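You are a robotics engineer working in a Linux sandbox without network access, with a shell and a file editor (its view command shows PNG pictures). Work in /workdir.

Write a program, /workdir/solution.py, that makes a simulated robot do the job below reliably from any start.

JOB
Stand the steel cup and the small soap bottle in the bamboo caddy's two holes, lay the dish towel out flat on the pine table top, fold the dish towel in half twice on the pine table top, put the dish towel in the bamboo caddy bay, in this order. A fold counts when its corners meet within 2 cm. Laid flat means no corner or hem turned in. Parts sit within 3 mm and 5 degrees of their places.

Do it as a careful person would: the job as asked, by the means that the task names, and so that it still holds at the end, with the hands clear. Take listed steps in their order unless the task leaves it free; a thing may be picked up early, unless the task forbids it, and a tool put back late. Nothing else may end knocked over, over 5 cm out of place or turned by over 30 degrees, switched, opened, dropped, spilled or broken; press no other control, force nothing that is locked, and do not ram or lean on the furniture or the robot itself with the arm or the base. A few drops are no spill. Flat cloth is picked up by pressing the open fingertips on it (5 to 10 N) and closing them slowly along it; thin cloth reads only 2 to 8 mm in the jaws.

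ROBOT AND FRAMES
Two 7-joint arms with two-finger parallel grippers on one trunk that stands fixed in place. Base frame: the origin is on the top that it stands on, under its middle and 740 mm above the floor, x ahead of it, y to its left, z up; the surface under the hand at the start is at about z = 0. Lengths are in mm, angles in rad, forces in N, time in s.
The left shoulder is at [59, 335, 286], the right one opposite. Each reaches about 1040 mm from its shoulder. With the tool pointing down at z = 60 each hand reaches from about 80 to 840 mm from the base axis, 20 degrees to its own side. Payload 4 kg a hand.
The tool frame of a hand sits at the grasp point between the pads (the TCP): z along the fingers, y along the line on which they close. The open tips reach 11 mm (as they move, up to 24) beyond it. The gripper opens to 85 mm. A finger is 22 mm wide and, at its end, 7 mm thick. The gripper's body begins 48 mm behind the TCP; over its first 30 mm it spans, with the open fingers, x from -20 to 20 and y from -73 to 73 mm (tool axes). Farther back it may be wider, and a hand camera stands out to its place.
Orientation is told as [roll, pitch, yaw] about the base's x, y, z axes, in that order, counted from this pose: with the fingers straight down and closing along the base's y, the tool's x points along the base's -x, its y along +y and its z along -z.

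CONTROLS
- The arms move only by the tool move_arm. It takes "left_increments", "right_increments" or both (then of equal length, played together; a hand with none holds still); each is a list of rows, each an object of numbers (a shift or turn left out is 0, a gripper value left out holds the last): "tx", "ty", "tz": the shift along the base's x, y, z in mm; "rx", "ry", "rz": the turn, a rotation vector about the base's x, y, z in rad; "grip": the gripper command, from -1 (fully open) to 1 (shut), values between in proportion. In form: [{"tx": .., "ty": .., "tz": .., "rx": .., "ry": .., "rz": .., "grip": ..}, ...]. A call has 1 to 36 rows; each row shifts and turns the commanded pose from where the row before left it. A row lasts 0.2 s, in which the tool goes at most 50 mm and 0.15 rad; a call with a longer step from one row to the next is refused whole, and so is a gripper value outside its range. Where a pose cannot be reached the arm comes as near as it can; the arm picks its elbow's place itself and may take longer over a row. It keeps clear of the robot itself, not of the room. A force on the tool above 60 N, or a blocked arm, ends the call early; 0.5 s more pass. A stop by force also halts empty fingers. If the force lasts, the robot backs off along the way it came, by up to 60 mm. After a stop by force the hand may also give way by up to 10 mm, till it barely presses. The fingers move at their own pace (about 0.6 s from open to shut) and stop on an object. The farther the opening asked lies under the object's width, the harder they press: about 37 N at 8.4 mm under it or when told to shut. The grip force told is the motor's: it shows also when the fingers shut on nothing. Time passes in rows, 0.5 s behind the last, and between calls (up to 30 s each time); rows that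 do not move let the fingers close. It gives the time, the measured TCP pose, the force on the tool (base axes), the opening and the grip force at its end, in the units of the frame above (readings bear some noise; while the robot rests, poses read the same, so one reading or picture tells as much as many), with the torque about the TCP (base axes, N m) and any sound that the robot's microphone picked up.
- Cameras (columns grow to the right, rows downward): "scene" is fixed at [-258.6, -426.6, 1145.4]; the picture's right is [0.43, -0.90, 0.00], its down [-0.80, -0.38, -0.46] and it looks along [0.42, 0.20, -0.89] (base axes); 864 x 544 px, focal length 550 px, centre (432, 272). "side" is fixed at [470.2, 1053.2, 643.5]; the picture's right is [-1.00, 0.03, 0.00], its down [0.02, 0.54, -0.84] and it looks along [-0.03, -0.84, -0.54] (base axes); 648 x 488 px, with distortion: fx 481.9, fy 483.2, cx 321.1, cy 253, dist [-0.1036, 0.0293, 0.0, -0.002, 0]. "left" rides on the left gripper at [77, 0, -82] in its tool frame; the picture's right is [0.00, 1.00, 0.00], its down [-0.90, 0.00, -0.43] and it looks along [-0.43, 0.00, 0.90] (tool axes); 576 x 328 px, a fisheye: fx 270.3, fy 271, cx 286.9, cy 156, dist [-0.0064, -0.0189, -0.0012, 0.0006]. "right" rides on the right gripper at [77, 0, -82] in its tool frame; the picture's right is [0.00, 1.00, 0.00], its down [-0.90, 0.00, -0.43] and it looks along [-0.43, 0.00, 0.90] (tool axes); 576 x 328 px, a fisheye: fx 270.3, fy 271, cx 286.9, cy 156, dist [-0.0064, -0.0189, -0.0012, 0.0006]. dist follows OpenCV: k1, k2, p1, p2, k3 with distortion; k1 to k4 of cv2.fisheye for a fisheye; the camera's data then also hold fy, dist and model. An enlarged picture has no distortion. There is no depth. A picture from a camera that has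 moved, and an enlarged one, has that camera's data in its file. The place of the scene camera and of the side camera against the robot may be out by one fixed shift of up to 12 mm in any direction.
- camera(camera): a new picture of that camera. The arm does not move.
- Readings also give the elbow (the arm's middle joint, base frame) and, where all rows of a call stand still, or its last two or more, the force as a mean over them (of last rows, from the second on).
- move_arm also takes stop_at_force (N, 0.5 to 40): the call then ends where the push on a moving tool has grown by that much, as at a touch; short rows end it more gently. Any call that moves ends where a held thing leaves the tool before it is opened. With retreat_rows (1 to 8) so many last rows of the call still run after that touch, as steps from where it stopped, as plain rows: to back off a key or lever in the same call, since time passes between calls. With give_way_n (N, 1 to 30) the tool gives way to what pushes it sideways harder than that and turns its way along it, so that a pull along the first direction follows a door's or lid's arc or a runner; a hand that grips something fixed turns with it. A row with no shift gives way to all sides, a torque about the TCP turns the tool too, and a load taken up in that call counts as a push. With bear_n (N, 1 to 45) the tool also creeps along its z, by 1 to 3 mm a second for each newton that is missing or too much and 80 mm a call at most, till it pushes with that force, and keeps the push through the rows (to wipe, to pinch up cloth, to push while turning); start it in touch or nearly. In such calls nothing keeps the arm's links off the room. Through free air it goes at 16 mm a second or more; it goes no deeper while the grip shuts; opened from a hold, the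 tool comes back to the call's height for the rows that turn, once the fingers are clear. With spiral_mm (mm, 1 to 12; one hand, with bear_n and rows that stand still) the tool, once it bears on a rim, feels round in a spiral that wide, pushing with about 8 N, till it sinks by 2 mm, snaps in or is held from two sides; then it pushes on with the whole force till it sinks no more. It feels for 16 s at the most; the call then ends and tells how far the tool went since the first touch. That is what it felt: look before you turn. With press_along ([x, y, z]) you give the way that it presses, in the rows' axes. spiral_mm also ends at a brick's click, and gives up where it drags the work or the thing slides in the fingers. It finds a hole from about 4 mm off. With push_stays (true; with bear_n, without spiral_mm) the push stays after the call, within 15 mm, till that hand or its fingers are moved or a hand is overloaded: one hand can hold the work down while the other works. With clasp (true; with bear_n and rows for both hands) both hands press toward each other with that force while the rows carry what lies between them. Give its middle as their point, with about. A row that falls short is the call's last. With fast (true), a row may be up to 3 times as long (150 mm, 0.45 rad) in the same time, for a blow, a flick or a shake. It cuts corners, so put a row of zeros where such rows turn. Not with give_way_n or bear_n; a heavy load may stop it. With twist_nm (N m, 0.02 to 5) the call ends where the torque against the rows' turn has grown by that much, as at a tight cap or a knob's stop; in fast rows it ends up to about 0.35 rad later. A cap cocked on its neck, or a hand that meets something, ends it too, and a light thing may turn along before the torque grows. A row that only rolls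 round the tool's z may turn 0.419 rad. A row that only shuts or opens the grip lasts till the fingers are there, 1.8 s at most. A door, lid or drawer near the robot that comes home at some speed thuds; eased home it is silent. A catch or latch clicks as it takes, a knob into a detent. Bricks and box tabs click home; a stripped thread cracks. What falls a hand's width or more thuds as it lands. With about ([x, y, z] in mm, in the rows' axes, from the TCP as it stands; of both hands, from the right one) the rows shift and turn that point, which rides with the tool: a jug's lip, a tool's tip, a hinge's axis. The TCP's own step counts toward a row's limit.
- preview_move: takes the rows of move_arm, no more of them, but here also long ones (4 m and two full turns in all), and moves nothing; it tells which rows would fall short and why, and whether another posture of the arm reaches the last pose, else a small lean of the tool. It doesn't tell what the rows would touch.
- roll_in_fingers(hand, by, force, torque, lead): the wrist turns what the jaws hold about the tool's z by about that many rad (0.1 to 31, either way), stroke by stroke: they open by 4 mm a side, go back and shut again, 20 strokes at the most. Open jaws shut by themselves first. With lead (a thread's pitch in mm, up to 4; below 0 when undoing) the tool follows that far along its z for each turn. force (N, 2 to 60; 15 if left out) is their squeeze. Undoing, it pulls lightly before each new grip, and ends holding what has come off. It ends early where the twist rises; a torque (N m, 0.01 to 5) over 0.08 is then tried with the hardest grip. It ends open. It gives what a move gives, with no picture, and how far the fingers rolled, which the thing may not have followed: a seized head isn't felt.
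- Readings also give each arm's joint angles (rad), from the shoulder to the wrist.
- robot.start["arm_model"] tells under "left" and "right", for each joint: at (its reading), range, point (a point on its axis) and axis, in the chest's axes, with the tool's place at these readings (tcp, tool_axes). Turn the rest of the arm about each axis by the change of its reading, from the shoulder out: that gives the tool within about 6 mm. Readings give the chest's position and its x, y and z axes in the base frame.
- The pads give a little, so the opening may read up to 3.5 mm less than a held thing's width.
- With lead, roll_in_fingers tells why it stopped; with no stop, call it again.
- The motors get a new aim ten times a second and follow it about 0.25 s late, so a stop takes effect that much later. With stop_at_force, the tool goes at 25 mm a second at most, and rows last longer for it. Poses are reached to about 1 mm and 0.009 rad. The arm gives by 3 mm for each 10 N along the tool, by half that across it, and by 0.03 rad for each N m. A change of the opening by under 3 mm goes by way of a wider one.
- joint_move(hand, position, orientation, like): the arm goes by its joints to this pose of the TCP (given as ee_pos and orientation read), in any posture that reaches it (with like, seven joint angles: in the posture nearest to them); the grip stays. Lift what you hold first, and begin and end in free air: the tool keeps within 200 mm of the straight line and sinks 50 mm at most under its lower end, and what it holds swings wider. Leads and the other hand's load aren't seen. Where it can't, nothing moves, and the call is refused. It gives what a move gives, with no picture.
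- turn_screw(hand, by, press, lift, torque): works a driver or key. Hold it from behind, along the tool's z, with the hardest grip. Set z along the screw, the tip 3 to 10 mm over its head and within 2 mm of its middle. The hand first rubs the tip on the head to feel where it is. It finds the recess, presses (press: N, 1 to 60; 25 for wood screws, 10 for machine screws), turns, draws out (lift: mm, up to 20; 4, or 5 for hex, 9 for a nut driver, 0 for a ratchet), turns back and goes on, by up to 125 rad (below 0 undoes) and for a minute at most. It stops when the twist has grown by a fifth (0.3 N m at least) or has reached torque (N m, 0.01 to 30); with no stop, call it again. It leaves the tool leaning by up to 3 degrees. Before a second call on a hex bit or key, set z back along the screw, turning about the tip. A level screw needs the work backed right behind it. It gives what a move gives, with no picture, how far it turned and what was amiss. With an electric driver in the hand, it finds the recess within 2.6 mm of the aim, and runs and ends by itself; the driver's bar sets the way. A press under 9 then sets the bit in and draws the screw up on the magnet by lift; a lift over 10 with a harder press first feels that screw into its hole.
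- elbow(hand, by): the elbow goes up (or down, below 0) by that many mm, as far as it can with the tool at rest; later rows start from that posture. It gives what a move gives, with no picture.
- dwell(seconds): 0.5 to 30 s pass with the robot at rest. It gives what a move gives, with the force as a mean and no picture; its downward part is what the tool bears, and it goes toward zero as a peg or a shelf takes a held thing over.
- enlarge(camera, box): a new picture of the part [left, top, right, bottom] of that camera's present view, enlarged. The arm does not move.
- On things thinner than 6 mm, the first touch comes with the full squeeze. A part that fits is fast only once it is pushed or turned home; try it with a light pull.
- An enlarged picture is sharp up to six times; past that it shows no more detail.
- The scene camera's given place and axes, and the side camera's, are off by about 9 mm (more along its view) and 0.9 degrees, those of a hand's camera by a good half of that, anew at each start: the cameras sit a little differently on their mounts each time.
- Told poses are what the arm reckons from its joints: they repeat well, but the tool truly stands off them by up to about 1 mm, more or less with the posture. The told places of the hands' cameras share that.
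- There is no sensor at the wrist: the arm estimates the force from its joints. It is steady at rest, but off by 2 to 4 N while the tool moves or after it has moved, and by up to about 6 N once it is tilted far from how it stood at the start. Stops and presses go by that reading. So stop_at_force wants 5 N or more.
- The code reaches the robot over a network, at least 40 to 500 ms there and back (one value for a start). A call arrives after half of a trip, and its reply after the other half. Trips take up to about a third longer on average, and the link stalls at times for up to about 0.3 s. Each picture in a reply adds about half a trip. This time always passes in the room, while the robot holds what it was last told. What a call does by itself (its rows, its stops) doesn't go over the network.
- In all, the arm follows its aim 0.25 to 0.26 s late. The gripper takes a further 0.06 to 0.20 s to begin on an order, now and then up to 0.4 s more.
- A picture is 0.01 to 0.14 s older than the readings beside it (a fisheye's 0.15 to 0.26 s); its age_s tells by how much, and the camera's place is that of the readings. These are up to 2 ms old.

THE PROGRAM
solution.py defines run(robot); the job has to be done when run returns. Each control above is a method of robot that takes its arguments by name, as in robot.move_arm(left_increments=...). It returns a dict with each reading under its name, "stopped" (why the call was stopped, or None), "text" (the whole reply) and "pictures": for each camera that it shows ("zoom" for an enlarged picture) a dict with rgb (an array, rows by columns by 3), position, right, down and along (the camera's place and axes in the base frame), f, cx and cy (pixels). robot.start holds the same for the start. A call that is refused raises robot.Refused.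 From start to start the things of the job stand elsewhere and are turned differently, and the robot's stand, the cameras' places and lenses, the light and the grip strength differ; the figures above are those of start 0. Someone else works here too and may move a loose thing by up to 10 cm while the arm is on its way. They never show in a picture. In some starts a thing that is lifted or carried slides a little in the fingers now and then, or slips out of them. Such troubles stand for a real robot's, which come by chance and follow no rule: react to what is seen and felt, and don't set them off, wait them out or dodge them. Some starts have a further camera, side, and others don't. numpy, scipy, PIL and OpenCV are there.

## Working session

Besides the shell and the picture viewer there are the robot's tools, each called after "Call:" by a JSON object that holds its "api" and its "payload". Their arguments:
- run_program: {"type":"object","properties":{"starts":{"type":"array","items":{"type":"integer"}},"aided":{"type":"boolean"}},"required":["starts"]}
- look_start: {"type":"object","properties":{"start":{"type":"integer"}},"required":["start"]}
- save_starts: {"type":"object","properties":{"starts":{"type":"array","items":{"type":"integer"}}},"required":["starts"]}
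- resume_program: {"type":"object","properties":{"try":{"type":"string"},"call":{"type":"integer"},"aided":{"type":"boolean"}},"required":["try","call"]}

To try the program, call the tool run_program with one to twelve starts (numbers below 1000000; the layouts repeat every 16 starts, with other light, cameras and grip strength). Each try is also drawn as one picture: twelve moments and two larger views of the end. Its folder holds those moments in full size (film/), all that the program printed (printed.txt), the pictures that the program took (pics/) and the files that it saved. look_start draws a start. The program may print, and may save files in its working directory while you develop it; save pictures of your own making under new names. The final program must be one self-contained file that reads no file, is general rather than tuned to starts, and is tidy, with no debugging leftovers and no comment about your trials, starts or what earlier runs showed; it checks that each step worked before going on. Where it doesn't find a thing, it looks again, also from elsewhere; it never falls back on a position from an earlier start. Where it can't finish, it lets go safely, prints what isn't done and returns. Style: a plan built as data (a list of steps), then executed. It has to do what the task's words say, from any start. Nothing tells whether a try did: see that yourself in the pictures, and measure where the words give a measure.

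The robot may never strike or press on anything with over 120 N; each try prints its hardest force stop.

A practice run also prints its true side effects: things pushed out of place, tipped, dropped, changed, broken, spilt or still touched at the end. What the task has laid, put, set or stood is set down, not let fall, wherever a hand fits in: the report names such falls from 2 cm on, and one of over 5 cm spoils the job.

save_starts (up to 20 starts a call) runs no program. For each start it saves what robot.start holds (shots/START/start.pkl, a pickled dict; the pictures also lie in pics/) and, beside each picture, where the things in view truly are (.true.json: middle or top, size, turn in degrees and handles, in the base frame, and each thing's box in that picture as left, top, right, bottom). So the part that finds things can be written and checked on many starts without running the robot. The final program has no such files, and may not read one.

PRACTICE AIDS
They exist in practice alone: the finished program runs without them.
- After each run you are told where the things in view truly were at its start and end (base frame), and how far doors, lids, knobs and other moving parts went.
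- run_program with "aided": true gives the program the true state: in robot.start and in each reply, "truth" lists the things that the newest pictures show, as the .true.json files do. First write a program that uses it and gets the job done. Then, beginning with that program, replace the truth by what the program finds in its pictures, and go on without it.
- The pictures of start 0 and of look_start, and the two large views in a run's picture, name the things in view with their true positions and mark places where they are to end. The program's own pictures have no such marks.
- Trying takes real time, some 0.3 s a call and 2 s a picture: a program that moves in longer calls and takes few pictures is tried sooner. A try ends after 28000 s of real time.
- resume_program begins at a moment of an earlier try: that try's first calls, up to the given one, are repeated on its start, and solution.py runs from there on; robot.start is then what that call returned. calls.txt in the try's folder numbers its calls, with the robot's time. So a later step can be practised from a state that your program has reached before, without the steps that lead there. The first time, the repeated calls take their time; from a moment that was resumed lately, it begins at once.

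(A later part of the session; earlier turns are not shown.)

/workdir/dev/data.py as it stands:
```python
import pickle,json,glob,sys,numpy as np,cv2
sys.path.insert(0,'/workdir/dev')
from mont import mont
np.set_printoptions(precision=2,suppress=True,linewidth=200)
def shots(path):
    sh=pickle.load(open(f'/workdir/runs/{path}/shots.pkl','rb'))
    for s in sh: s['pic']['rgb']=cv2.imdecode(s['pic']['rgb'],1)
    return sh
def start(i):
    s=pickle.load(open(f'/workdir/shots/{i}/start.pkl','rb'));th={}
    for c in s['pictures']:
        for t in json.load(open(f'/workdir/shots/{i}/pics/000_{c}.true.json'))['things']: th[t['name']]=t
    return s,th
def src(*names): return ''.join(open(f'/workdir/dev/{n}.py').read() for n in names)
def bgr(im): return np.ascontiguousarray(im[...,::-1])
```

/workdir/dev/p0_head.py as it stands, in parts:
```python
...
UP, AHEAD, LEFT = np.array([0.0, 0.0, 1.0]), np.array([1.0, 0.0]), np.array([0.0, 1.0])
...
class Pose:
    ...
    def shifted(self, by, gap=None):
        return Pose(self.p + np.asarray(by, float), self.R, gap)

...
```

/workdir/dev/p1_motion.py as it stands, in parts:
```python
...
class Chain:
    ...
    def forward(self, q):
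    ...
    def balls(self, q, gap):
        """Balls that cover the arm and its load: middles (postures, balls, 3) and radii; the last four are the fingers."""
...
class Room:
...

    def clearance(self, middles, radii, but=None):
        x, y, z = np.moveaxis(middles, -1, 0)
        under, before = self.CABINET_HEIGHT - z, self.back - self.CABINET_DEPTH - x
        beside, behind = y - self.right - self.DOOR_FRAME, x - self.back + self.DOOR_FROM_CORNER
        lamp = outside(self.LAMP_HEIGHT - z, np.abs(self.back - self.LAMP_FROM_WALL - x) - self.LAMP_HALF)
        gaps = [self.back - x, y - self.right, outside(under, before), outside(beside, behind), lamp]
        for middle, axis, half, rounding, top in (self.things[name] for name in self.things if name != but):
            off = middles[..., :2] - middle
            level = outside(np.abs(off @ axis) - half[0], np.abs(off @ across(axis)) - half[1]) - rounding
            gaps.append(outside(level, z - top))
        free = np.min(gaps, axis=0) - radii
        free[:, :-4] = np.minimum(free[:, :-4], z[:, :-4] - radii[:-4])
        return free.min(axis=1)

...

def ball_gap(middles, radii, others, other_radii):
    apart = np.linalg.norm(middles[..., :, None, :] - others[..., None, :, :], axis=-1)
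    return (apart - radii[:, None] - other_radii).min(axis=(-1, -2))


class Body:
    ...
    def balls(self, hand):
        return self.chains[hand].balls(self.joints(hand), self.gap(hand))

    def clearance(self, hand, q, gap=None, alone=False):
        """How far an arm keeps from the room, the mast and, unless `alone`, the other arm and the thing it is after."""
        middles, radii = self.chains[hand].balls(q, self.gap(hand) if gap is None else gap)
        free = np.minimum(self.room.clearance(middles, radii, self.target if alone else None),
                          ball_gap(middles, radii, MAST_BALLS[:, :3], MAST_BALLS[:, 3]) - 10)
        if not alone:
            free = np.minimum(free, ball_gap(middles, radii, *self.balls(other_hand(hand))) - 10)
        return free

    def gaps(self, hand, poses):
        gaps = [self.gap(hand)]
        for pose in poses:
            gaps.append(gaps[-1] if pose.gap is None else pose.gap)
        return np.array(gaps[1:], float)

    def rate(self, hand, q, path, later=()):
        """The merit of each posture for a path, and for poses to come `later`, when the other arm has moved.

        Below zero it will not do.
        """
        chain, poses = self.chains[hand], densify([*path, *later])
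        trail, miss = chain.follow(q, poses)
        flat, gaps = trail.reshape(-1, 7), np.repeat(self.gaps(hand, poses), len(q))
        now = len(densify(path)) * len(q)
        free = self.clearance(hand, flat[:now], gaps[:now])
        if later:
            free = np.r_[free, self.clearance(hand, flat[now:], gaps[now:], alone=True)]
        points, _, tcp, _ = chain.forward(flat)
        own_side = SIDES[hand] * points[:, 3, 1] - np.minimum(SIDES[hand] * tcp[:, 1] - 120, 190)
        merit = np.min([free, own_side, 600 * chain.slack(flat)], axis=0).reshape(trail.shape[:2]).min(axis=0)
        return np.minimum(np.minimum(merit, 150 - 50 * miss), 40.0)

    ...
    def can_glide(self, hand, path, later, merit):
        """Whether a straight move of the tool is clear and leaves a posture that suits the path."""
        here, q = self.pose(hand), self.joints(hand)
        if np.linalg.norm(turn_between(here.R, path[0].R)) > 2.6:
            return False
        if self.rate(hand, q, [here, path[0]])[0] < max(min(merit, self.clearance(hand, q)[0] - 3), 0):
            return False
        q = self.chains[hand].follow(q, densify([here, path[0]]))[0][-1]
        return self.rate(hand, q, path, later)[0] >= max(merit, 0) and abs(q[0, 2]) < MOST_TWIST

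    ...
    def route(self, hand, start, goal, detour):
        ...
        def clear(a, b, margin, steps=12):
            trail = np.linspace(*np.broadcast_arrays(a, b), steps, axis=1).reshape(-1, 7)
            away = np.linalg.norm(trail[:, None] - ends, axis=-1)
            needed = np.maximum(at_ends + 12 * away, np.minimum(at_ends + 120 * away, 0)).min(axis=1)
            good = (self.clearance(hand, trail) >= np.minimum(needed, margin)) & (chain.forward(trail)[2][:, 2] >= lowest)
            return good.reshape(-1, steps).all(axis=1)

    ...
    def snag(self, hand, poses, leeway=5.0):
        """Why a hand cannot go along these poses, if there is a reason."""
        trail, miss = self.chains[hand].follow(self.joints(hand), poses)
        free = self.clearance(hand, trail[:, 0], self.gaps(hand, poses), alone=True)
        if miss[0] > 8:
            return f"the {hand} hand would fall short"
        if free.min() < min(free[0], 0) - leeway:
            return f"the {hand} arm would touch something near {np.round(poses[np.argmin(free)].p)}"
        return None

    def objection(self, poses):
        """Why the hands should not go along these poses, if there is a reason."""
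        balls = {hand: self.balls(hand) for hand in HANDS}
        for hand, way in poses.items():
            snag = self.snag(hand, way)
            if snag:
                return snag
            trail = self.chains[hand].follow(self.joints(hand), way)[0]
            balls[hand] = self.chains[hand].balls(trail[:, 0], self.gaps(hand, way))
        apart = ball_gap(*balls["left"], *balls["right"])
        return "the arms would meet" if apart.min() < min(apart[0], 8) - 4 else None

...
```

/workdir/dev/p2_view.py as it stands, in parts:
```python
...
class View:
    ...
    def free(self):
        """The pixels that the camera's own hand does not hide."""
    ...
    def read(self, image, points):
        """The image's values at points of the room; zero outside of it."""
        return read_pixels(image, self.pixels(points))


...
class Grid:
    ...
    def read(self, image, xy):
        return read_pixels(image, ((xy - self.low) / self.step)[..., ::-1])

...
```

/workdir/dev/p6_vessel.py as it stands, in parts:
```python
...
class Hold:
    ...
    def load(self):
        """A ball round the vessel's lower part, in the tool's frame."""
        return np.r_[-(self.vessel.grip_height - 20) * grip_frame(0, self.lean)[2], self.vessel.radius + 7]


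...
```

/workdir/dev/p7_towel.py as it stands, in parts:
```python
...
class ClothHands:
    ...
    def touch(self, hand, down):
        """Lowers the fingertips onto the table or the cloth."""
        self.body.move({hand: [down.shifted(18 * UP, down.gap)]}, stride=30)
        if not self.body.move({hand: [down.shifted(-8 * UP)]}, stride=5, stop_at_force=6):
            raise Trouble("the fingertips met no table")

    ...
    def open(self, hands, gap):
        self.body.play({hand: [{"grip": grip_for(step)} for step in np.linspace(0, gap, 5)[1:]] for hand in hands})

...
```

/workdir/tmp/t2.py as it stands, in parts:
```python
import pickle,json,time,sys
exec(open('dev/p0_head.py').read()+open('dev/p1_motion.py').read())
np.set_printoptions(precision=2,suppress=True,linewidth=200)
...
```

```bash
cd /workdir; cat dev/p8_fold.py dev/p9_job.py dev/devlib.py dev/dv.py dev/e39.py
```

```text
# ---------------------------------------------------------------- folding the towel

SPINE_INSET, END_INSET = 31.0, 74.0
END_BITE = Bite(50, 58, 3, 1)
DOUBLING = ((240, 160), (240, 145), (130, 105), (60, 62), (0, 8))


def fills(cloth, length, width, slack):
    """Whether the towel's outline is a rectangle of about this size."""
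    sides = cloth.box()[1:3]
    return np.abs(np.subtract(sides, (length, width))).max() < slack and cloth.area > 0.85 * length * width


def is_strip(cloth):
    return fills(cloth, TOWEL_LENGTH + 8, TOWEL_WIDTH / 2 + 8, 28)


def strip_misfit(cloth):
    """How far the corners of the towel folded once are from meeting; below 1 they do."""
    if not is_strip(cloth):
        return np.inf
    return max(*(cloth.lag(corner) / 13.5 for corner in cloth.sides()[0]), (cloth.box()[2] - TOWEL_WIDTH / 2 - 5) / 8)


def packet_misfit(cloth):
    """How far the corners of the towel folded twice are from meeting; below 1 they do."""
    if not fills(cloth, TOWEL_LENGTH / 2 + 8, TOWEL_WIDTH / 2 + 8, 24):
        return np.inf
    (_, length, width, _), corner = cloth.box(), cloth.sides()[0][0]
    return max(cloth.lag(corner) / 12.5, corner.blunt / 6,
               (length - TOWEL_LENGTH / 2 - 2.5) / 6.5, (width - TOWEL_WIDTH / 2 - 5.5) / 5.5)


def square_to(a, b, side):
    """The direction square to the line between two corners that points to this side."""
    normal = across(unit(b.p - a.p))
    return normal * np.sign(normal @ side)


def folding(pinch, goal, outward, lean):
    """Poses that carry a pinched edge over and lay it on an edge that faces `outward`."""
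    way, half = unit(goal - pinch.edge), dist(goal, pinch.edge) / 2
    end, top = goal - (pinch.bite.depth - V["over2"]) * outward, 0.88 * (half - pinch.bite.depth)
    marks = ((pinch.middle() + 8 * way, 22, 0), (goal - half * way, top, 0.5), (end - 45 * way, 64, 0.9),
             (end - 14 * way, 34, 1), (end, 14, 1))
    return [tips_at(xy, height, tipped(pinch.turned(share * outward + (1 - share) * pinch.inward), way, share * lean))
            for xy, height, share in marks]


class Folder:
    """Folds the towel along its length by hanging it from its middle line, then lays the right end on the left one."""

    def __init__(self, hands):
        self.hands, self.body = hands, hands.body

    def meets(self, misfit):
        """Whether the folded towel's corners meet; after some rounds, ever more of a doubt is let pass."""
        cloth = self.hands.survey()
        watch(misfit.__name__[:-7], cloth, misfit(cloth))  # dev
        on_table = self.hands.site.caddy.in_bay(cloth.outline()).max() < -20
        return on_table and misfit(cloth) < V["lax"][misfit.__name__[0]] + 0.15 * max(self.hands.rounds - 3, 0)

    def pinch_spine(self, doubling):
        """Pinches both ends of the towel's middle line; gives the poses by which each hand is to double it."""
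        hands = self.hands
        ends = hands.survey().spine(SPINE_INSET)
        ahead, plans = across(unit(ends[1] - ends[0])), {}
        hands.park("left")
        for hand, end in zip(HANDS, ends):
            plans[hand] = hands.plan(hand, ((pinch, doubling(pinch)) for pinch in pinches(hand, end, ahead, MIDDLE_BITE, SQUARE)))
            if not plans[hand]:
                raise Trouble("the towel's middle is out of reach")
            hands.set_on(*plans[hand], stripes=True)
        hands.close(*(pinch for pinch, _ in plans.values()))
        return {hand: doubling(pinch) for hand, (pinch, _) in plans.items()}

    def doubling(self, pinch):
        """Poses that lift a pinched line till the halves hang from it, and draw them out together."""
        line, R = pinch.middle(), grip_frame(pinch.heading, pinch.lean)
        end = np.array([self.hands.home[0] + 265, line[1]])
        return [tips_at(line, z, R) for z in (30, 155)] + [tips_at(end - back * AHEAD, z, R) for back, z in DOUBLING]

    def once(self):
        hands, body = self.hands, self.body
        paths = self.pinch_spine(self.doubling)
        watch("grip1", "left")  # dev
        body.move({hand: path[1:3] for hand, path in paths.items()}, stride=20, rest=2)
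        hands.check_holds(HANDS)
        body.move({hand: path[3:] for hand, path in paths.items()}, stride=14, rest=1)
        hands.spot = hands.home + [200, 0]
        hands.draw_out(HANDS, 24)
        hands.rise(HANDS)

    def twice(self):
        hands, body, hand = self.hands, self.body, "left"
        cloth = hands.survey()
        left, right = zip(*cloth.sides())
        inward, outward = square_to(*right, LEFT), square_to(*left, LEFT)
        edge, goal = (cloth.edge_at(hems.p + V["inset2"] * unit(fold.p - hems.p) - 20 * out, out)
                      for (hems, fold), out in ((right, -inward), (left, outward)))
        hands.park(other_hand(hand), 130)
        plan = hands.plan(hand, ((pinch, folding(pinch, goal, outward, lean), lean)
                                 for lean, pinch in product((0.0, -0.3), pinches(hand, edge, inward, V["bite2"]))))
        if not plan:
            raise Trouble("the towel's end is out of reach")
        pinch, _, lean = plan
        shift = hands.set_on(*plan[:2])
        hands.close(pinch, force=V["bear2"])
        watch("grip2", hand)  # dev
        body.move({hand: folding(pinch, goal + shift, outward, lean)[:3]}, stride=16, rest=2)
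        slid = cloth.shift_to(Cloth([hands.eyes.picture(hand)], body.room), goal, 90, 34)
        watch("mid", hand, slid, shift.round())  # dev
        goal = goal + (shift if slid is None or not slid.any() else slid)
        body.move({hand: folding(pinch, goal, outward, lean)[3:]}, stride=14, rest=1)
        watch("land2", hand)  # dev
        hands.spot = goal - TOWEL_LENGTH / 4 * outward
        hands.release([hand], [hand], (END_BITE.depth + 18) * outward, 11)


# ---------------------------------------------------------------- putting the towel in the bay

SCOOP_SLOPE, SCOOP_GAP, SCOOP_DEPTH, ANCHOR_INSET, PARTING_GAP = 0.6, 40.0, 28.0, 90.0, 16.0


def sloping(xy, z, heading, inward, slope, gap=0.0):
    """The pose that has the fingers sloping down in a direction, and the lower one's tip over a point."""
    R = tipped(grip_frame(heading), inward, np.pi / 2 - slope)
    return tips_at(xy + gap / 2 * np.sin(slope) * inward, z, R, gap)


class Stower:
    """Takes the folded towel by its last fold and draws it over the caddy's rim, so that its layers trail together."""

    def __init__(self, hands):
        self.hands, self.body, self.site = hands, hands.body, hands.site

    def lies_in_bay(self):
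        cloth = self.hands.survey()
        watch("stow", cloth)  # dev
        return V["keep"] and self.site.caddy.in_bay(cloth.outline()).min() > -25

    def scooping(self, fold, inward, heading):
        return [sloping(fold + depth * inward, z, heading, inward, SCOOP_SLOPE, SCOOP_GAP)
                for depth, z in ((-25, 70), (-15, 0), (SCOOP_DEPTH, 0))]

    def drawing(self, inward, heading, aside):
        """Poses that take the held fold over the rim and through the bay, till the free end has dropped into it."""
        caddy = self.site.caddy
        back = across(toward(caddy.yaw))
        heading += wrap(bearing(back) - bearing(inward))
        return [sloping(caddy.place(BAY_MIDDLE + [aside, v]), z, heading, back, slope) for v, z, slope in V["into"]]

    def anchor(self, hand, place, inward):
        """Holds the towel down with the shut fingers."""
        def ways():
            for tilt, heading in product((0.3, 0.15, 0.45), (0.0, 0.6, -0.6, np.pi)):
                R = tipped(grip_frame(heading), -inward, tilt)
                yield [tips_at(place, 90, R), tips_at(place, 0, R)], ()

        plan = self.body.choose(hand, ways(), 10)
        if not plan:
            raise Trouble("the towel is out of reach")
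        self.body.reach(hand, plan[0])
        self.hands.touch(hand, plan[0][1])

    def scoop(self, hand, fold, inward, heading):
        """Slides the lower finger under the fold and closes the upper one on it."""
        body = self.body
        _, down, under = self.scooping(fold, inward, heading)
        self.hands.touch(hand, down)
        lift = (body.pose(hand).p[2] + 0.8 - down.p[2]) * UP
        body.move({hand: [down.shifted(lift), under.shifted(lift)]}, stride=3, rest=1)
        watch("under", hand)  # dev
        body.move({hand: [sloping(fold + SCOOP_DEPTH * inward, 3, heading, inward, SCOOP_SLOPE, gap).shifted(lift, gap)
                          for gap in np.linspace(SCOOP_GAP, 0, 7)[1:]]}, rest=3)
        note("scooped", body.gap(hand))  # dev
        self.hands.check_holds([hand])

    def stow(self):
        hands, body, hand = self.hands, self.body, "right"
        hands.park("left")
        self.site.inspect_caddy()
        cloth = hands.survey()
        middle, _, _, outward = cloth.box()
        fold, inward = cloth.edge_at(middle, outward), -outward

        def plans():
            headings = sorted(wrap(bearing(inward) + np.array([-0.5, 0.5]) * np.pi), key=abs)
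            for heading, aside in product(headings, (0, 18, -18, 32, -32)):
                (over, *under), path = self.scooping(fold, inward, heading), self.drawing(inward, heading, aside)
                yield [over], [*under, *path, drawn_out(path[-1], PARTING_GAP)], heading, path

        hands.park(hand)
        self.anchor("left", fold + ANCHOR_INSET * inward, inward)
        with self.site.caddy_open():
            plan = body.choose(hand, plans(), 8)
            if not plan:
                raise Trouble("the towel's fold is out of reach")
            over, later, heading, path = plan
            body.reach(hand, over, later)
            self.scoop(hand, fold, inward, heading)
            hands.rise(["left"])
            body.move({hand: [body.pose(hand).shifted(at(15 * outward, 20)), *path[:2]]}, stride=12)
            watch("rim", hand)  # dev
            hands.check_holds([hand])
            hands.spot = self.site.caddy.place(BAY_MIDDLE)
            body.move({hand: path[2:-1]}, stride=9, rest=1)
            watch("top", hand)  # dev
            body.move({hand: path[-1:]}, stride=6, rest=1)
            watch("in", hand)  # dev
            hands.draw_out([hand], PARTING_GAP)
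# ---------------------------------------------------------------- the job

@dataclass
class Step:
    """`do` is to bring about what `done` then looks for, and `undo` frees the hands if it fails.

    A step that `builds_on_last` is tried again only while the result of the one before it is still there.
    """
    name: str
    do: Callable
    done: Callable
    tries: int
    undo: Callable = lambda: None
    builds_on_last: bool = False


def make_plan(body):
    site = Site(body, Eyes(body))
    hands, porter = ClothHands(site), Porter(site)
    spreader, folder, stower = Spreader(hands), Folder(hands), Stower(hands)
    G.update(site=site, hands=hands, eyes=site.eyes)  # dev
    return [
        Step("find the caddy, the cup and the bottle", site.survey, site.knows_all, 3),
        Step("stand the cup in its hole", partial(porter.stand, CUP), partial(site.stands_in_hole, CUP), 6),
        Step("stand the bottle in its hole", partial(porter.stand, BOTTLE), partial(site.stands_in_hole, BOTTLE), 6),
        Step("lay the towel out flat", spreader.spread, spreader.lies_flat, 12, hands.let_go),
        Step("fold the towel in half", folder.once, partial(folder.meets, strip_misfit), 16, hands.let_go, True),
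        Step("fold the towel in half again", folder.twice, partial(folder.meets, packet_misfit), 16, hands.let_go, True),
        Step("put the towel in the bay", stower.stow, stower.lies_in_bay, 10, hands.let_go, True),
    ]


def worked(action):
    """Whether an action ran through and, if it is a check, found what it looked for."""
    try:
        outcome = action()
    except Trouble as trouble:
        note("TROUBLE", trouble)  # dev
        return False
    return outcome is None or bool(outcome)


def execute(plan):
    """Works through the plan; gives the steps that are left undone."""
    index = 0
    while index < len(plan) and plan[index].tries:
        step = plan[index]
        step.tries -= 1
        on_step(step)  # dev
        if not worked(step.do):
            worked(step.undo)
        elif worked(step.done):
            index += 1
            continue
        while plan[index].builds_on_last and not worked(plan[index - 1].done):
            index -= 1
    return plan[index:]


def run(robot):
    undone = execute(make_plan(Body(robot)))
    print("Not done: " + "; ".join(step.name for step in undone) if undone else "The job is done.")
import pickle, time
SQ=[124,0,452,328]
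class Dev:
    """wraps robot: keeps truth and logs"""
    def __init__(s,robot):
        s.r=robot; s.start=robot.start; s.Refused=robot.Refused; s.th={}; s.shots=[]; s.log=[]; s.tag=''; s.t=0; s.last=robot.start
        s.note(robot.start)
    def note(s,res):
        for t in res.get('truth') or []: s.th[t['name']]=t
    def __getattr__(s,name):
        f=getattr(s.r,name)
        def g(**kw):
            res=f(**kw); s.note(res)
            if 'time_s' in res: s.t=res['time_s']; s.last=res
            s.log.append(dict(name=name,kw=kw,tag=s.tag,state={a:b for a,b in res.items() if a not in('pictures','arm_model')}))
            if name in('camera','enlarge'):
                for k,p in res['pictures'].items():
                    q=dict(p); q['rgb']=cv2.imencode('.png',np.ascontiguousarray(p['rgb']))[1]
                    s.shots.append(dict(tag=s.tag,cam=kw['camera'],kind=name,pic=q,truth=res.get('truth'),t=s.t,
                        state={a:b for a,b in s.last.items() if a not in('pictures','text','truth','arm_model')}))
            return res
        return g
    def save(s):
        pickle.dump(s.shots,open('shots.pkl','wb')); pickle.dump(s.log,open('log.pkl','wb'))
def say(b,tag,hands=HANDS):
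    r=b.state
    print(tag,'t',r['time_s'],(r['stopped'] or '')[:60],*[f"| {h[0]} {r[h+'_ee_pos']} F{r[h+'_wrist_force']} g{r[h+'_finger_gap']} q{np.round(r[h+'_joint angles'],1).tolist()}" for h in hands],flush=True)

def note(*a):
    with open('notes.txt','a') as f: print(*a,file=f)
V=dict(fuss=1.7,inset2=62,over2=7,bite2=Bite(50,58,3,1),bear2=7,lax=dict(s=1,p=1),keep=True,into=None); G={}
INTO=dict(A=((200,50,.65),(80,62,.85),(20,66,1.),(-78,58,1.2),(-70,34,1.25)),B=((200,50,.65),(80,64,.85),(20,70,1.),(-72,80,1.2),(-64,26,1.25)),C=((200,50,.65),(80,60,.85),(20,60,1.),(-84,60,1.22),(-82,48,1.22))); V['into']=INTO['A']
def on_step(step): note('STEP',step.name,int(G['d'].t))
def own(): return np.array(G['d'].th['dish towel']['own_corners'])
def pairs():
    c=own(); pair=lambda i,j:round(dist(c[i],c[j])); return f'P {pair(0,1)} {pair(2,3)} ALL {max(pair(i,j) for i,j in combinations(range(4),2))}'
def ALL(): c=own(); return max(dist(c[i],c[j]) for i,j in combinations(range(4),2))
def watch(tag,*a):
    d=G['d']; extra=''
    if a and isinstance(a[0],Cloth): cl=a[0]; extra=f'A{cl.share:.2f} box{np.round(cl.box()[1:3])}'+(f' flaw{flaw(cl):.1f}' if cl.share>.8 else '')+''.join(f' mis{x:.2f}' for x in a[1:]); tag='== '+tag
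    elif tag=='mid': extra=str(a)
    elif a: G['eyes'].picture(a[0])
    if d.shots: d.shots[-1]['tag']=tag.strip('= ')
    w=d.th.get('dish towel')
    note(tag,f'#{len(d.shots)-1} @{len(d.log)}',int(d.t),*(('|'.join(' '.join(map(str,p)) for p in own().astype(int)),'o',w['lies_open'],'top',int(w['top_z']),pairs()) if w else ()),extra)
def begin(robot):
    d=G['d']=Dev(robot)
    if 'rgb' not in d.start.get('pictures',{}).get('left',{}): d.start=dict(d.start,pictures={'left':{'rgb':np.zeros((328,576,3))}})
    b=Body(d); G['eyes']=eyes=Eyes(b); b.random=np.random.default_rng(int(abs(robot.start['left_ee_pos'][0])*10+robot.start['pictures']['left']['rgb'].sum()%1000) if 'pictures' in robot.start and 'left' in robot.start['pictures'] else 0)
    G['ch']=lambda *a:a[b.random.integers(len(a))]
    return d,b,Site(b,eyes)
def fake(site):
    d=G['d']; b=site.body
    if 'pine table top' not in d.th or 'dish towel' not in d.th: d.camera(camera='scene')
    T=np.array(d.th['pine table top']['top']); b.room=Room(T[0]+390,T[1]-612); site.empty=[]; site.note_caddy(Caddy(T[:2]+[60,-320],0.))
    for hand,chain in b.chains.items(): b.room.put(hand+' pillar',chain.points[1],chain.points[1,2]+55,rounding=50)
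class Over(BaseException): pass
def on_step(step):
    d=G['d']; ch=G['ch']; note('STEP',step.name,int(d.t))
    if step.name.startswith('lay'):
        if d.t>CAP-200: raise Over
        k=ch('A','B','C'); V.update(into=INTO[k],bear2=ch(7,11),over2=ch(7,10)); note(dict(into=k,bear2=V['bear2'],over2=V['over2']))
        t=G['hands']
        if not hasattr(t,'_s'):
            t._s=t.survey
            def survey(*a):
                if d.t>CAP+60: raise Over
                return t._s(*a)
            t.survey=survey
CAP=900
def run(robot):
    d,b,site=begin(robot); V.update(keep=False,lax=dict(s=1.4,p=3.5))
    try: print([s.name for s in execute(make_plan(b))])
    except Over: note('END')
    finally: d.save()
```

```bash
cd /workdir; cat tmp/raw.py; cat tmp/sg.py; cat tmp/m14.py; python3 - <<'E'
import pickle
for r in ('047_start293','047_start302','013_start26'):
    try: S=pickle.load(open(f'runs/{r}/shots.pkl','rb'))
    except Exception as e: print(r,e); continue
    print(r,len(S))
    for i,s in enumerate(S[:26]):
        t={x['name']:x for x in s['truth'] or []}
        print('  ',i,s['cam'],s['kind'],round(s['t']),[(n[:7],t[n].get('centre') and [round(v) for v in t[n]['centre']],t[n].get('tilt')) for n in('steel brush cup','small soap bottle') if n in t and (t[n].get('tilt') or 0)>20])
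E
```

```text
import sys; sys.path.insert(0,'/workdir/dev')
from data import *
# raw.py cols size run[:tags] ...
cols,size=map(int,sys.argv[1:3]); ims=[]
for a in sys.argv[3:]:
    r,_,tags=a.partition(':'); r=r.replace('.','_start')
    for k,s in enumerate(shots(r)):
        if tags and s['tag'] not in tags.split(',') and str(k) not in tags.split(','): continue
        im=bgr(s['pic']['rgb']); im=cv2.resize(im,(size,int(size*im.shape[0]/im.shape[1])),interpolation=cv2.INTER_AREA); cv2.putText(im,f"{r.replace('_start','.')} {k} {s['tag']}",(4,16),0,.5,(255,255,0),1); ims.append(im)
mont(ims,'/workdir/tmp/a.png',cols,size); print(len(ims))
import re,glob,sys,numpy as np
# signed layer offsets through the stow: layers sorted by z at the packet stage
for r in sys.argv[1:]:
  for d in sorted(glob.glob(f'/workdir/runs/{r}_start*')):
    try: L=open(d+'/notes.txt').read().splitlines()
    except Exception: continue
    ev=[]; flat=None
    for l in L:
        m=re.match(r'(== )?(\w+) #(\d+) @(\d+) (\d+) ((?:-?\d+ -?\d+ -?\d+\|?){4}) o ([\d.]+) top (\d+) P (\d+) (\d+) ALL (\d+) ?(.*)',l)
        if l.startswith('scooped') and ev: ev.append(('g',l.split()[1],0,0))
        if not m: continue
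        c=np.array([p.split() for p in m[6].split('|')],int)
        if m[2]=='spread':
            o=np.argsort(c[:,0]); nr,fr=o[:2],o[2:]; nl,nr_=nr[np.argsort(-c[nr,1])]; fl,fr_=fr[np.argsort(-c[fr,1])]; order=[fl,nl,nr_,fr_]; ev=[]; continue
        if m[2] in('packet','fold2','nudged'): ev=[(m[2],c,m[11],m[3])]
        elif ev and m[2] in('under','rim','in','stow'): ev.append((m[2],c,m[11],m[3]))
        if m[2]=='stow' and ev and any(e[0]=='g' for e in ev):
            if int(ev[0][2])<45:
                print(d[14:].replace('_start','.'),end=' ')
                for t,c,a,k in ev:
                    if t=='g': print('g'+c,end=' '); continue
                    if t=='in': continue
                    c=c[order]; print(f"{t[:3]}{a:>3}",' '.join(f"{v[0]:3d},{v[1]:3d}" for v in c[1:]-c[0]),end=' | ')
                print()
            ev=[]
import time
exec(open('/workdir/dev/mock.py').read())
def note(*a): pass
m=Mock(299); d,b,site=begin(m); fake(site); del b.room.things['caddy']
for back in (0,-4,-10,-16):
    b.room.back=298+390+back; print(back,[b.clearance(h,b.joints(h)).round() for h in HANDS],end=' ')
    t=time.time()
    try: q=b.best_posture('right',[Pose(np.array([300.,-600,250]),grip_frame(-.5,.4),85)])[1]; print(len(b.route('right',b.joints('right')[0],q,False)))
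    except Trouble as e: print(e,time.time()-t)
views=[(View(m.start['pictures'][h],None,85),4) for h in HANDS]+[(View(m.start['pictures']['scene']),.4)]
print(find_walls(views),298+398,-175-621)
047_start293 43
   0 left enlarge 0 []
   1 right enlarge 0 []
   2 scene camera 0 []
   3 right enlarge 6 []
   4 right enlarge 10 []
   5 right enlarge 17 []
   6 right enlarge 21 []
   7 right enlarge 36 []
   8 right enlarge 42 []
   9 right enlarge 47 []
   10 right enlarge 57 []
   11 right enlarge 73 [('steel b', [361, -601, 27], 90)]
   12 right enlarge 77 [('steel b', [361, -601, 27], 90)]
   13 right enlarge 80 [('steel b', [361, -601, 27], 90)]
   14 right enlarge 85 [('steel b', [361, -601, 27], 90)]
   15 right enlarge 88 [('steel b', [361, -601, 27], 90)]
   16 right enlarge 90 [('steel b', [361, -601, 27], 90)]
   17 right enlarge 95 [('steel b', [361, -601, 27], 90)]
   18 right enlarge 98 [('steel b', [361, -601, 27], 90)]
   19 right enlarge 100 [('steel b', [361, -601, 27], 90)]
   20 right enlarge 102 [('steel b', [361, -601, 27], 90)]
   21 right enlarge 105 [('steel b', [361, -601, 27], 90)]
   22 right enlarge 109 [('steel b', [361, -601, 27], 90)]
   23 right enlarge 112 [('steel b', [361, -601, 27], 90)]
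   24 right enlarge 115 [('steel b', [361, -601, 27], 90)]
   25 right enlarge 119 [('steel b', [361, -601, 27], 90)]
047_start302 46
   0 left enlarge 0 []
   1 right enlarge 0 []
   2 scene camera 0 []
   3 right enlarge 16 []
   4 right enlarge 19 []
   5 right enlarge 23 []
   6 right enlarge 37 [('steel b', [152, -312, 28], 90)]
   7 right enlarge 40 [('steel b', [152, -312, 28], 90)]
   8 right enlarge 44 [('steel b', [152, -312, 28], 90)]
   9 right enlarge 50 [('steel b', [152, -312, 28], 90)]
   10 right enlarge 53 [('steel b', [152, -312, 28], 90)]
   11 right enlarge 56 [('steel b', [152, -312, 28], 90)]
   12 right enlarge 65 [('steel b', [152, -312, 28], 90)]
   13 right enlarge 77 [('steel b', [152, -312, 28], 90)]
   14 right enlarge 83 [('steel b', [152, -312, 28], 90)]
   15 right enlarge 86 [('steel b', [152, -312, 28], 90)]
   16 right enlarge 89 [('steel b', [152, -312, 28], 90)]
   17 right enlarge 93 [('steel b', [152, -312, 28], 90)]
   18 right enlarge 96 [('steel b', [152, -312, 28], 90)]
   19 right enlarge 100 [('steel b', [152, -312, 28], 90)]
   20 right enlarge 110 [('steel b', [152, -312, 28], 90)]
   21 right enlarge 124 [('steel b', [152, -312, 28], 90)]
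   22 right enlarge 129 [('steel b', [152, -312, 28], 90)]
   23 right enlarge 132 [('steel b', [152, -312, 28], 90)]
   24 right enlarge 135 [('steel b', [152, -312, 28], 90)]
   25 right enlarge 139 [('steel b', [152, -312, 28], 90)]
013_start26 33
   0 left enlarge 0 []
   1 right enlarge 0 []
   2 scene camera 0 []
   3 right enlarge 18 []
   4 right enlarge 23 []
   5 right enlarge 28 []
   6 right enlarge 32 []
   7 right enlarge 38 []
   8 right enlarge 57 []
   9 right enlarge 61 []
   10 right camera 75 [('small s', [261, -559, 20], 91)]
   11 right enlarge 77 [('small s', [261, -559, 20], 91)]
   12 right enlarge 79 [('small s', [261, -559, 20], 91)]
   13 right enlarge 83 [('small s', [261, -559, 20], 91)]
   14 right enlarge 88 [('small s', [261, -559, 20], 91)]
   15 right enlarge 91 [('small s', [261, -559, 20], 91)]
   16 right enlarge 94 [('small s', [261, -559, 20], 91)]
   17 right enlarge 108 [('small s', [261, -559, 20], 91)]
   18 right enlarge 126 [('small s', [261, -559, 20], 91)]
   19 right camera 126 [('small s', [261, -559, 20], 91)]
   20 right enlarge 128 [('small s', [261, -559, 20], 91)]
   21 right enlarge 135 [('small s', [261, -559, 20], 91)]
   22 right enlarge 151 [('small s', [261, -559, 20], 91)]
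   23 right camera 153 [('small s', [261, -559, 20], 91)]
   24 right enlarge 168 [('small s', [261, -559, 20], 91)]
   25 right enlarge 170 [('small s', [261, -559, 20], 91)]
```

```bash
cd /workdir; python3 tmp/raw.py 4 328 047.293:11,12,13,16 047.302:6,7,9,12 013.26:11,12,13,14; python3 tmp/sg.py 046 047 | cut -c1-200
```

```text
12
046.273 fol 14  -5, -7  -5,  2  -2,-10 | und 14  -7,  5   2,  4 -10,  2 | g3.7 rim199  -6, -4 107,-168  94,-170 | sto203  -6, -6 151,-135 142,-141 | 
046.274 fol 20  -5, -5  -4,  2  -4,-14 | und 19  -5,  5   2,  5 -13,  4 | g6.0 rim222  -4, -4 119,-187 104,-187 | sto209  -4, -6 144,-151 129,-151 | 
046.277 fol 26 -10,  8 -15, 17  -9,  7 | und 27   8, 10  17, 15   6,  9 | g4.4 rim 19  10,  5  18,  5   6,  2 | sto 22   8, -8  18,-10   8,-11 | 
046.278 fol 23  -5, -6 -11,  6 -13,-16 | und 23  -6,  6   6, 11 -15, 15 | g2.7 rim 22  -4,  5   9, -6 -12,  2 | sto 31  -1, -6  20,-24   3,-15 | 
046.281 fol 16  -5, -3  -6,  3  -1, -8 | und 15  -4,  4   2,  6  -8,  1 | g2.2 rim206  -3, -3 108,-175  82,-188 | sto202  -3, -3 140,-140 120,-162 | 
046.284 fol 37   3,-19  -8, 16  -1,-15 | und 37 -20, -3  15,  9 -15,  4 | g3.2 rim 50 -23,-12  26,-21  -7,-23 | sto 49 -17, -7  30,-18  -4,-20 | 
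046.286 fol 15  -3, -4  -4, -2  -7, -8 | und 17  -3,  4  -1,  4  -9,  7 | g3.6 rim202  -1, -9 108,-171  98,-169 | sto221  -2, -9 161,-152 151,-151 | 
046.288 fol 31  -7, -4 -16, 16   0, 26 | und 31  -6,  7  15, 18  25,  2 | g2.5 rim 24  -3,  8  20, 13  17,  1 | sto 26   0,  0  23,  4  21,  4 | 
047.290 pac 20  -6, -3 -15, -5 -13,-12 | und 20  -6, -3 -15, -5 -13,-12 | g7.2 rim 39  -2, -6 -16,-28 -14,-35 | sto 36   1, -7  -6,-31  -4,-35 | 
047.291 pac 18  -7, -4  -6,  5  -6,-11 | und 18  -7, -4  -6,  5  -6,-11 | g2.8 rim 16  -7, -5  -4,  3  -4,-12 | sto 17  -2,  0   5,  6   7,-10 | 
047.294 pac 21  -3, -2  -5, 19   1, 16 | und 22  -3, -3  -5, 19   2, 16 | g1.9 rim 33  -3, -3   0, 16  -1,-14 | sto 33   2,  0  14, 24  15, -9 | 
047.298 pac 20  -8, -5 -16,  4 -17, -8 | und 20  -7, -5 -16,  4 -17, -8 | g4.8 rim 23  -9, -8 -16,  1 -19,-11 | sto 29  -8,-17 -17,-10 -19,-21 | 
047.300 pac 22  -3, -4  -2, 16  -3, -4 | und 23  -3, -4  -2, 17  -4, -3 | g1.9 rim 27  -4, -4  -2, 14  -5,-13 | sto 34   1, -2   3, 11   0,-22 | 
```

View /workdir/tmp/a.png

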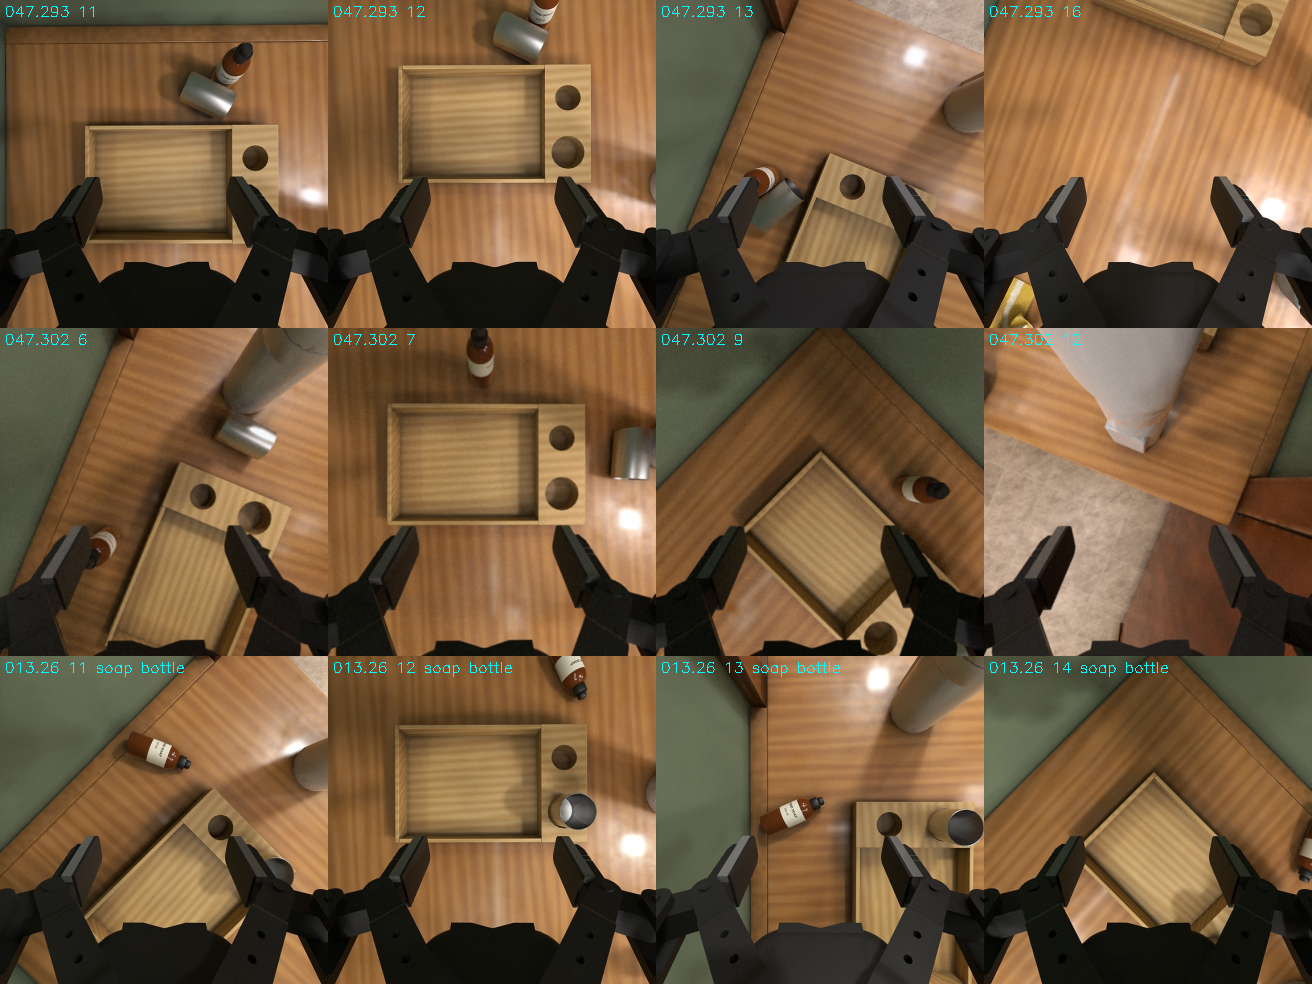

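```bash
cd /workdir; cp dev/p1_motion.py dev/p1_v2.py; python3 - <<'E'
import re
p='dev/p1_motion.py'; s=open(p).read()
s=s.replace('''    def clearance(self, middles, radii, but=None):
        x, y, z''','''    def clearance(self, middles, radii, but=None):
        """How far each ball keeps from the room; the last four, the fingers, may touch the table."""
        x, y, z''')
s=s.replace('''        free[:, :-4] = np.minimum(free[:, :-4], z[:, :-4] - radii[:-4])
        return free.min(axis=1)''','''        free[:, :-4] = np.minimum(free[:, :-4], z[:, :-4] - radii[:-4])
        return free''')
s=s.replace('''def ball_gap(middles, radii, others, other_radii):
''','''def ball_gap(middles, radii, others, other_radii):
    """How far each ball keeps from all the others."""
''')
s=s.replace("    return (apart - radii[:, None] - other_radii).min(axis=(-1, -2))","    return (apart - radii[:, None] - other_radii).min(axis=-1)")
s=s.replace('''        """How far an arm keeps from the room, the mast and, unless `alone`, the other arm and the thing it is after."""''',
'''        """How far an arm's balls keep from the room, the mast and, unless `alone`, the other arm and the target."""''')
s=s.replace('''        merit = np.min([free, own_side,''','''        merit = np.min([free.min(axis=1), own_side,''')
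s=s.replace("self.clearance(hand, q)[0] - 3), 0)","self.clearance(hand, q).min() - 3), 0)")
s=s.replace('''            away = np.linalg.norm(trail[:, None] - ends, axis=-1)
            needed = np.maximum(at_ends + 12 * away, np.minimum(at_ends + 120 * away, 0)).min(axis=1)
            good = (self.clearance(hand, trail) >= np.minimum(needed, margin)) & (chain.forward(trail)[2][:, 2] >= lowest)
''','''            away = np.linalg.norm(trail[:, None] - ends, axis=-1, keepdims=True)
            needed = np.minimum((at_ends + 12 * away).min(axis=1), margin)
            good = (self.clearance(hand, trail) >= needed).all(axis=1) & (chain.forward(trail)[2][:, 2] >= lowest)
''')
s=s.replace("self.gaps(hand, poses), alone=True)\n        if miss[0] > 8:","self.gaps(hand, poses), alone=True).min(axis=1)\n        if miss[0] > 8:")
s=s.replace('''apart = ball_gap(*balls["left"], *balls["right"])''','''apart = ball_gap(*balls["left"], *balls["right"]).min(axis=1)''')
open(p,'w').write(s)
p='dev/p7_towel.py'; s=open(p).read()
s=s.replace("[down.shifted(-8 * UP)]}, stride=5, stop_at_force=6)","[down.shifted(-15 * UP)]}, stride=5, stop_at_force=6)")
open(p,'w').write(s)
E
grep -n "clearance(" dev/p[1-9]_{motion,view,find,cloth,eyes,vessel,towel,fold,job}.py 2>/dev/null | cut -c1-170; cat dev/mock.py; sed -i 's/b.clearance(h,b.joints(h)).round()/b.clearance(h,b.joints(h)).min().round()/' tmp/m14.py; python3 tmp/m14.py; grep -n -B7 "no room to lift" runs/047_start29[57]/notes.txt | cut -c1-150 | head -40
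```

```text
dev/p1_motion.py:110:    def clearance(self, middles, radii, but=None):
dev/p1_motion.py:172:    def clearance(self, hand, q, gap=None, alone=False):
dev/p1_motion.py:175:        free = np.minimum(self.room.clearance(middles, radii, self.target if alone else None),
dev/p1_motion.py:196:        free = self.clearance(hand, flat[:now], gaps[:now])
dev/p1_motion.py:198:            free = np.r_[free, self.clearance(hand, flat[now:], gaps[now:], alone=True)]
dev/p1_motion.py:249:        if self.rate(hand, q, [here, path[0]])[0] < max(min(merit, self.clearance(hand, q).min() - 3), 0):
dev/p1_motion.py:273:        at_ends, lowest = self.clearance(hand, ends) - 3, min(*chain.forward(ends)[2][:, 2], 90.0) - 5
dev/p1_motion.py:279:            good = (self.clearance(hand, trail) >= needed).all(axis=1) & (chain.forward(trail)[2][:, 2] >= lowest)
dev/p1_motion.py:318:        free = self.clearance(hand, trail[:, 0], self.gaps(hand, poses), alone=True).min(axis=1)
dev/p1_motion.py:382:        free = self.room.clearance(middles[:, :ARM_BALLS], radii[:ARM_BALLS])
dev/p6_vessel.py:55:        return between if self.body.room.clearance(feet, np.array([vessel.radius]), vessel.name).min() > 10 else None
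import sys; sys.path.insert(0,'/workdir/dev')
from data import *
exec(open('/workdir/solution.py').read())
class Mock:
    class Refused(Exception): pass
    def __init__(s,i):
        s.start,s.th=start(i); s.start=dict(s.start,truth=list(s.th.values())); s.s={k:v for k,v in s.start.items() if k not in('pictures',)}; s.t=0; s.swings=0
        s.ch={h:Chain(s.start['arm_model'][h],np.array(s.start['chest position'])) for h in HANDS}
        for h in HANDS: s.put(h,np.array([s.s[h+'_joint angles']]))
    def put(s,h,q):
        _,_,p,R=s.ch[h].forward(q); s.s[h+'_joint angles']=q[0].tolist(); s.s[h+'_ee_pos']=p[0].tolist(); s.s[h+'_orientation']=Rotation.from_matrix(R[0]@np.diag([-1.,1,-1])).as_euler('xyz').tolist()
    def out(s,stopped=None): s.s['stopped']=stopped; s.s['time_s']=round(s.t,1); return dict(s.s)
    def move_arm(s,**kw):
        st=None
        for h in HANDS:
            rows=kw.get(h+'_increments') or []; assert len(rows)<=36; q=np.array([s.s[h+'_joint angles']]); _,_,p,R=s.ch[h].forward(q); p,R=p[0],R[0]
            for r in rows:
                d=np.array([r.get(k,0) for k in('tx','ty','tz','rx','ry','rz')]); assert np.linalg.norm(d[:3])<=50*(3 if kw.get('fast') else 1) and np.linalg.norm(d[3:])<=.15*(3 if kw.get('fast') else 1),d
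                p=p+d[:3]; R=turn(d[3:])@R; q,_=s.ch[h].solve(q,Pose(p,R),3)
                if 'grip' in r: s.s[h+'_finger_gap']=max((1-r['grip'])/2*85,2.0)
                if kw.get('stop_at_force') and p[2]+tip_reach(s.s[h+'_finger_gap'])*R[2,2]-8*abs(R[2,0])-(s.s[h+'_finger_gap']/2+5)*abs(R[2,1])<0: st='force'; break
            s.put(h,q)
        s.t+=0.2*max(len(kw.get(h+'_increments') or []) for h in HANDS)+0.8
        return s.out(st)
    def joint_move(s,hand,position,orientation,like): s.put(hand,np.array([like])); s.t+=4; s.swings+=1; return s.out()
    def enlarge(s,**kw): return dict(pictures={'zoom':dict(rgb=np.zeros((4,4,3),np.uint8),f=1,cx=0,cy=0,position=[0,0,0],right=[1,0,0],down=[0,1,0],along=[0,0,1])})
    camera=enlarge
def why(b,hand,path,later=()):
    ch=b.chains[hand]; q=ch.postures(path[0])
    if not len(q): print('  no posture'); return
    m=b.rate(hand,q,path,later); k=np.argmax(m); poses=densify([*path,*later]); tr,miss=ch.follow(q[k:k+1],poses); tr=tr[:,0]; g=b.gaps(hand,poses)
    mid,r=ch.balls(tr,g); room=b.room.clearance(mid,r,b.target); i=np.argmin(room); P_,_,tc_,_=ch.forward(tr); os_=(SIDES[hand]*P_[:,3,1]-np.minimum(SIDES[hand]*tc_[:,1]-120,190)).min()
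    per=[b.room.clearance(np.concatenate([mid[i:i+1,[j]*5]],1),r[[j]*5],b.target)[0] if j<len(r)-4 else 99 for j in range(len(r))]
    sl=ch.slack(tr); j=np.argmin(sl); jj=np.argmin(np.minimum(tr[j]-ch.low,ch.high-tr[j])-JOINT_MARGINS)
    print(f'  {hand} merit {m[k]:.0f} miss {miss[0]:.1f} room {room[i]:.0f} at {poses[i].p.round()} ball {np.argmin(per)} {mid[i,np.argmin(per)].round()} slack {600*sl[j]:.0f} j{jj+1} at {poses[j].p.round()} own {os_:.0f} mast {ball_gap(mid,r,MAST_BALLS[:,:3],MAST_BALLS[:,3]).min()-10:.0f} other {ball_gap(mid,r,*b.balls(other_hand(hand)))[:len(densify(path))].min()-10:.0f} q0 {q[k].round(1)}')
_choose=Body.choose
def choose(s,hand,plans,enough=20.):
    plans=list(plans); p=_choose(s,hand,plans,enough)
    if p is None:
        ms=[s.best_posture(hand,*pl[:2])[0] for pl in plans]; print()
        for k in np.argsort(ms)[::-1][:2]: why(s,hand,*plans[k][:2])
    return p
Body.choose=choose
_obj=Body.objection
def objection(s,poses):
    r=_obj(s,poses)
    if r=='the arms would meet':
        B={h:s.balls(h) for h in HANDS}
        for h,way in poses.items(): B[h]=s.chains[h].balls(s.chains[h].follow(s.joints(h),way)[0][:,0],s.gaps(h,way))
        L,R=np.broadcast_arrays(B['left'][0],B['right'][0]); D=np.linalg.norm(L[:,:,None]-R[:,None],axis=-1)-B['left'][1][:,None]-B['right'][1]; k,i,j=np.unravel_index(D.argmin(),D.shape)
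        print('\n  meet',k,'of',len(D),i,j,L[k,i].round(),R[k,j].round(),D.min().round(),D[0].min().round())
    return r
Body.objection=objection
0 [np.float64(-9.0), np.float64(-14.0)] the right arm finds no clear way 0.9610378742218018
-4 [np.float64(-11.0), np.float64(-16.0)] the right arm finds no clear way 0.7795131206512451
-10 [np.float64(-12.0), np.float64(-20.0)] the right arm finds no clear way 0.7736835479736328
-16 [np.float64(-13.0), np.float64(-24.0)] the right arm finds no clear way 0.7061178684234619
[694.0, -798.0] 696 -796
runs/047_start295/notes.txt-16-lay [] 42
runs/047_start295/notes.txt-17-taut 306
runs/047_start295/notes.txt-18-== spread #16 @122 314 290 208 1|566 208 1|570 -202 5|315 -154 1 o 0.96 top 21 P 276 260 ALL 497 A0.97 box[417. 296.] f
runs/047_start295/notes.txt-19-take left [571. 174.] -1.5 0.25 [-2. -1.]
runs/047_start295/notes.txt-20-take right [ 570. -162.] -1.6 0 [-1. -2.]
runs/047_start295/notes.txt-21-gap [2.3, 2.3]
runs/047_start295/notes.txt-22-lay ['left', 'right'] 42
runs/047_start295/notes.txt:23:TROUBLE the arms have no room to lift the towel
--
runs/047_start295/notes.txt-28-lay [] 42
runs/047_start295/notes.txt-29-taut 333
runs/047_start295/notes.txt-30-== spread #22 @182 491 286 213 4|568 220 1|567 -196 1|291 -163 1 o 0.96 top 19 P 282 278 ALL 496 A0.97 box[418. 292.] f
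runs/047_start295/notes.txt-31-take left [570. 185.] -1.2 0.3 [ 0. -1.]
runs/047_start295/notes.txt-32-take right [ 567. -158.] -1.6 0 [0. 0.]
runs/047_start295/notes.txt-33-gap [2.3, 2.3]
runs/047_start295/notes.txt-34-lay ['left', 'right'] 42
runs/047_start295/notes.txt:35:TROUBLE the arms have no room to lift the towel
--
runs/047_start295/notes.txt-40-lay [] 42
runs/047_start295/notes.txt-41-taut 342
runs/047_start295/notes.txt-42-== spread #28 @251 677 287 220 2|568 194 1|513 -218 1|258 -164 1 o 0.92 top 20 P 282 261 ALL 493 A0.93 box[420. 280.] f
runs/047_start295/notes.txt-43-take left [564. 162.] -1.3 0.3 [ 0. -1.]
runs/047_start295/notes.txt-44-take right [ 518. -178.] 1.4 -0.5 [ 3. 14.]
runs/047_start295/notes.txt-45-gap [2.3, 2.3]
runs/047_start295/notes.txt-46-lay ['left', 'right'] 42
runs/047_start295/notes.txt:47:TROUBLE the arms have no room to lift the towel
--
runs/047_start297/notes.txt-21-take left [476.  35.] -2.2 0 [-3.  0.]
runs/047_start297/notes.txt-22-gap [2.4]
runs/047_start297/notes.txt-23-== spread #20 @120 253 490 405 1|290 366 1|596 128 2|482 11 26 o 0.5 top 42 P 204 165 ALL 404 A0.48 box[403. 223.]
runs/047_start297/notes.txt-24-take left [497. 364.] -1.1 -0.25 [0. 0.]
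runs/047_start297/notes.txt-25-take right [575. 154.] 1.9 0.3 [-3.  2.]
runs/047_start297/notes.txt-26-gap [2.4, 2.4]
runs/047_start297/notes.txt-27-lay ['left', 'right'] 42
runs/047_start297/notes.txt:28:TROUBLE the arms have no room to lift the towel
runs/047_start297/notes.txt-29-== spread #23 @146 313 507 406 1|293 371 1|606 135 8|485 15 27 o 0.51 top 40 P 217 171 ALL 405 A0.50 box[413. 231.]
runs/047_start297/notes.txt-30-take left [510. 369.] -1.2 0 [0. 1.]
runs/047_start297/notes.txt-31-take right [502.  48.] 2.1 -0.25 [-3.  1.]
runs/047_start297/notes.txt-32-gap [2.4, 2.1]
runs/047_start297/notes.txt-33-lay ['left', 'right'] 42
```

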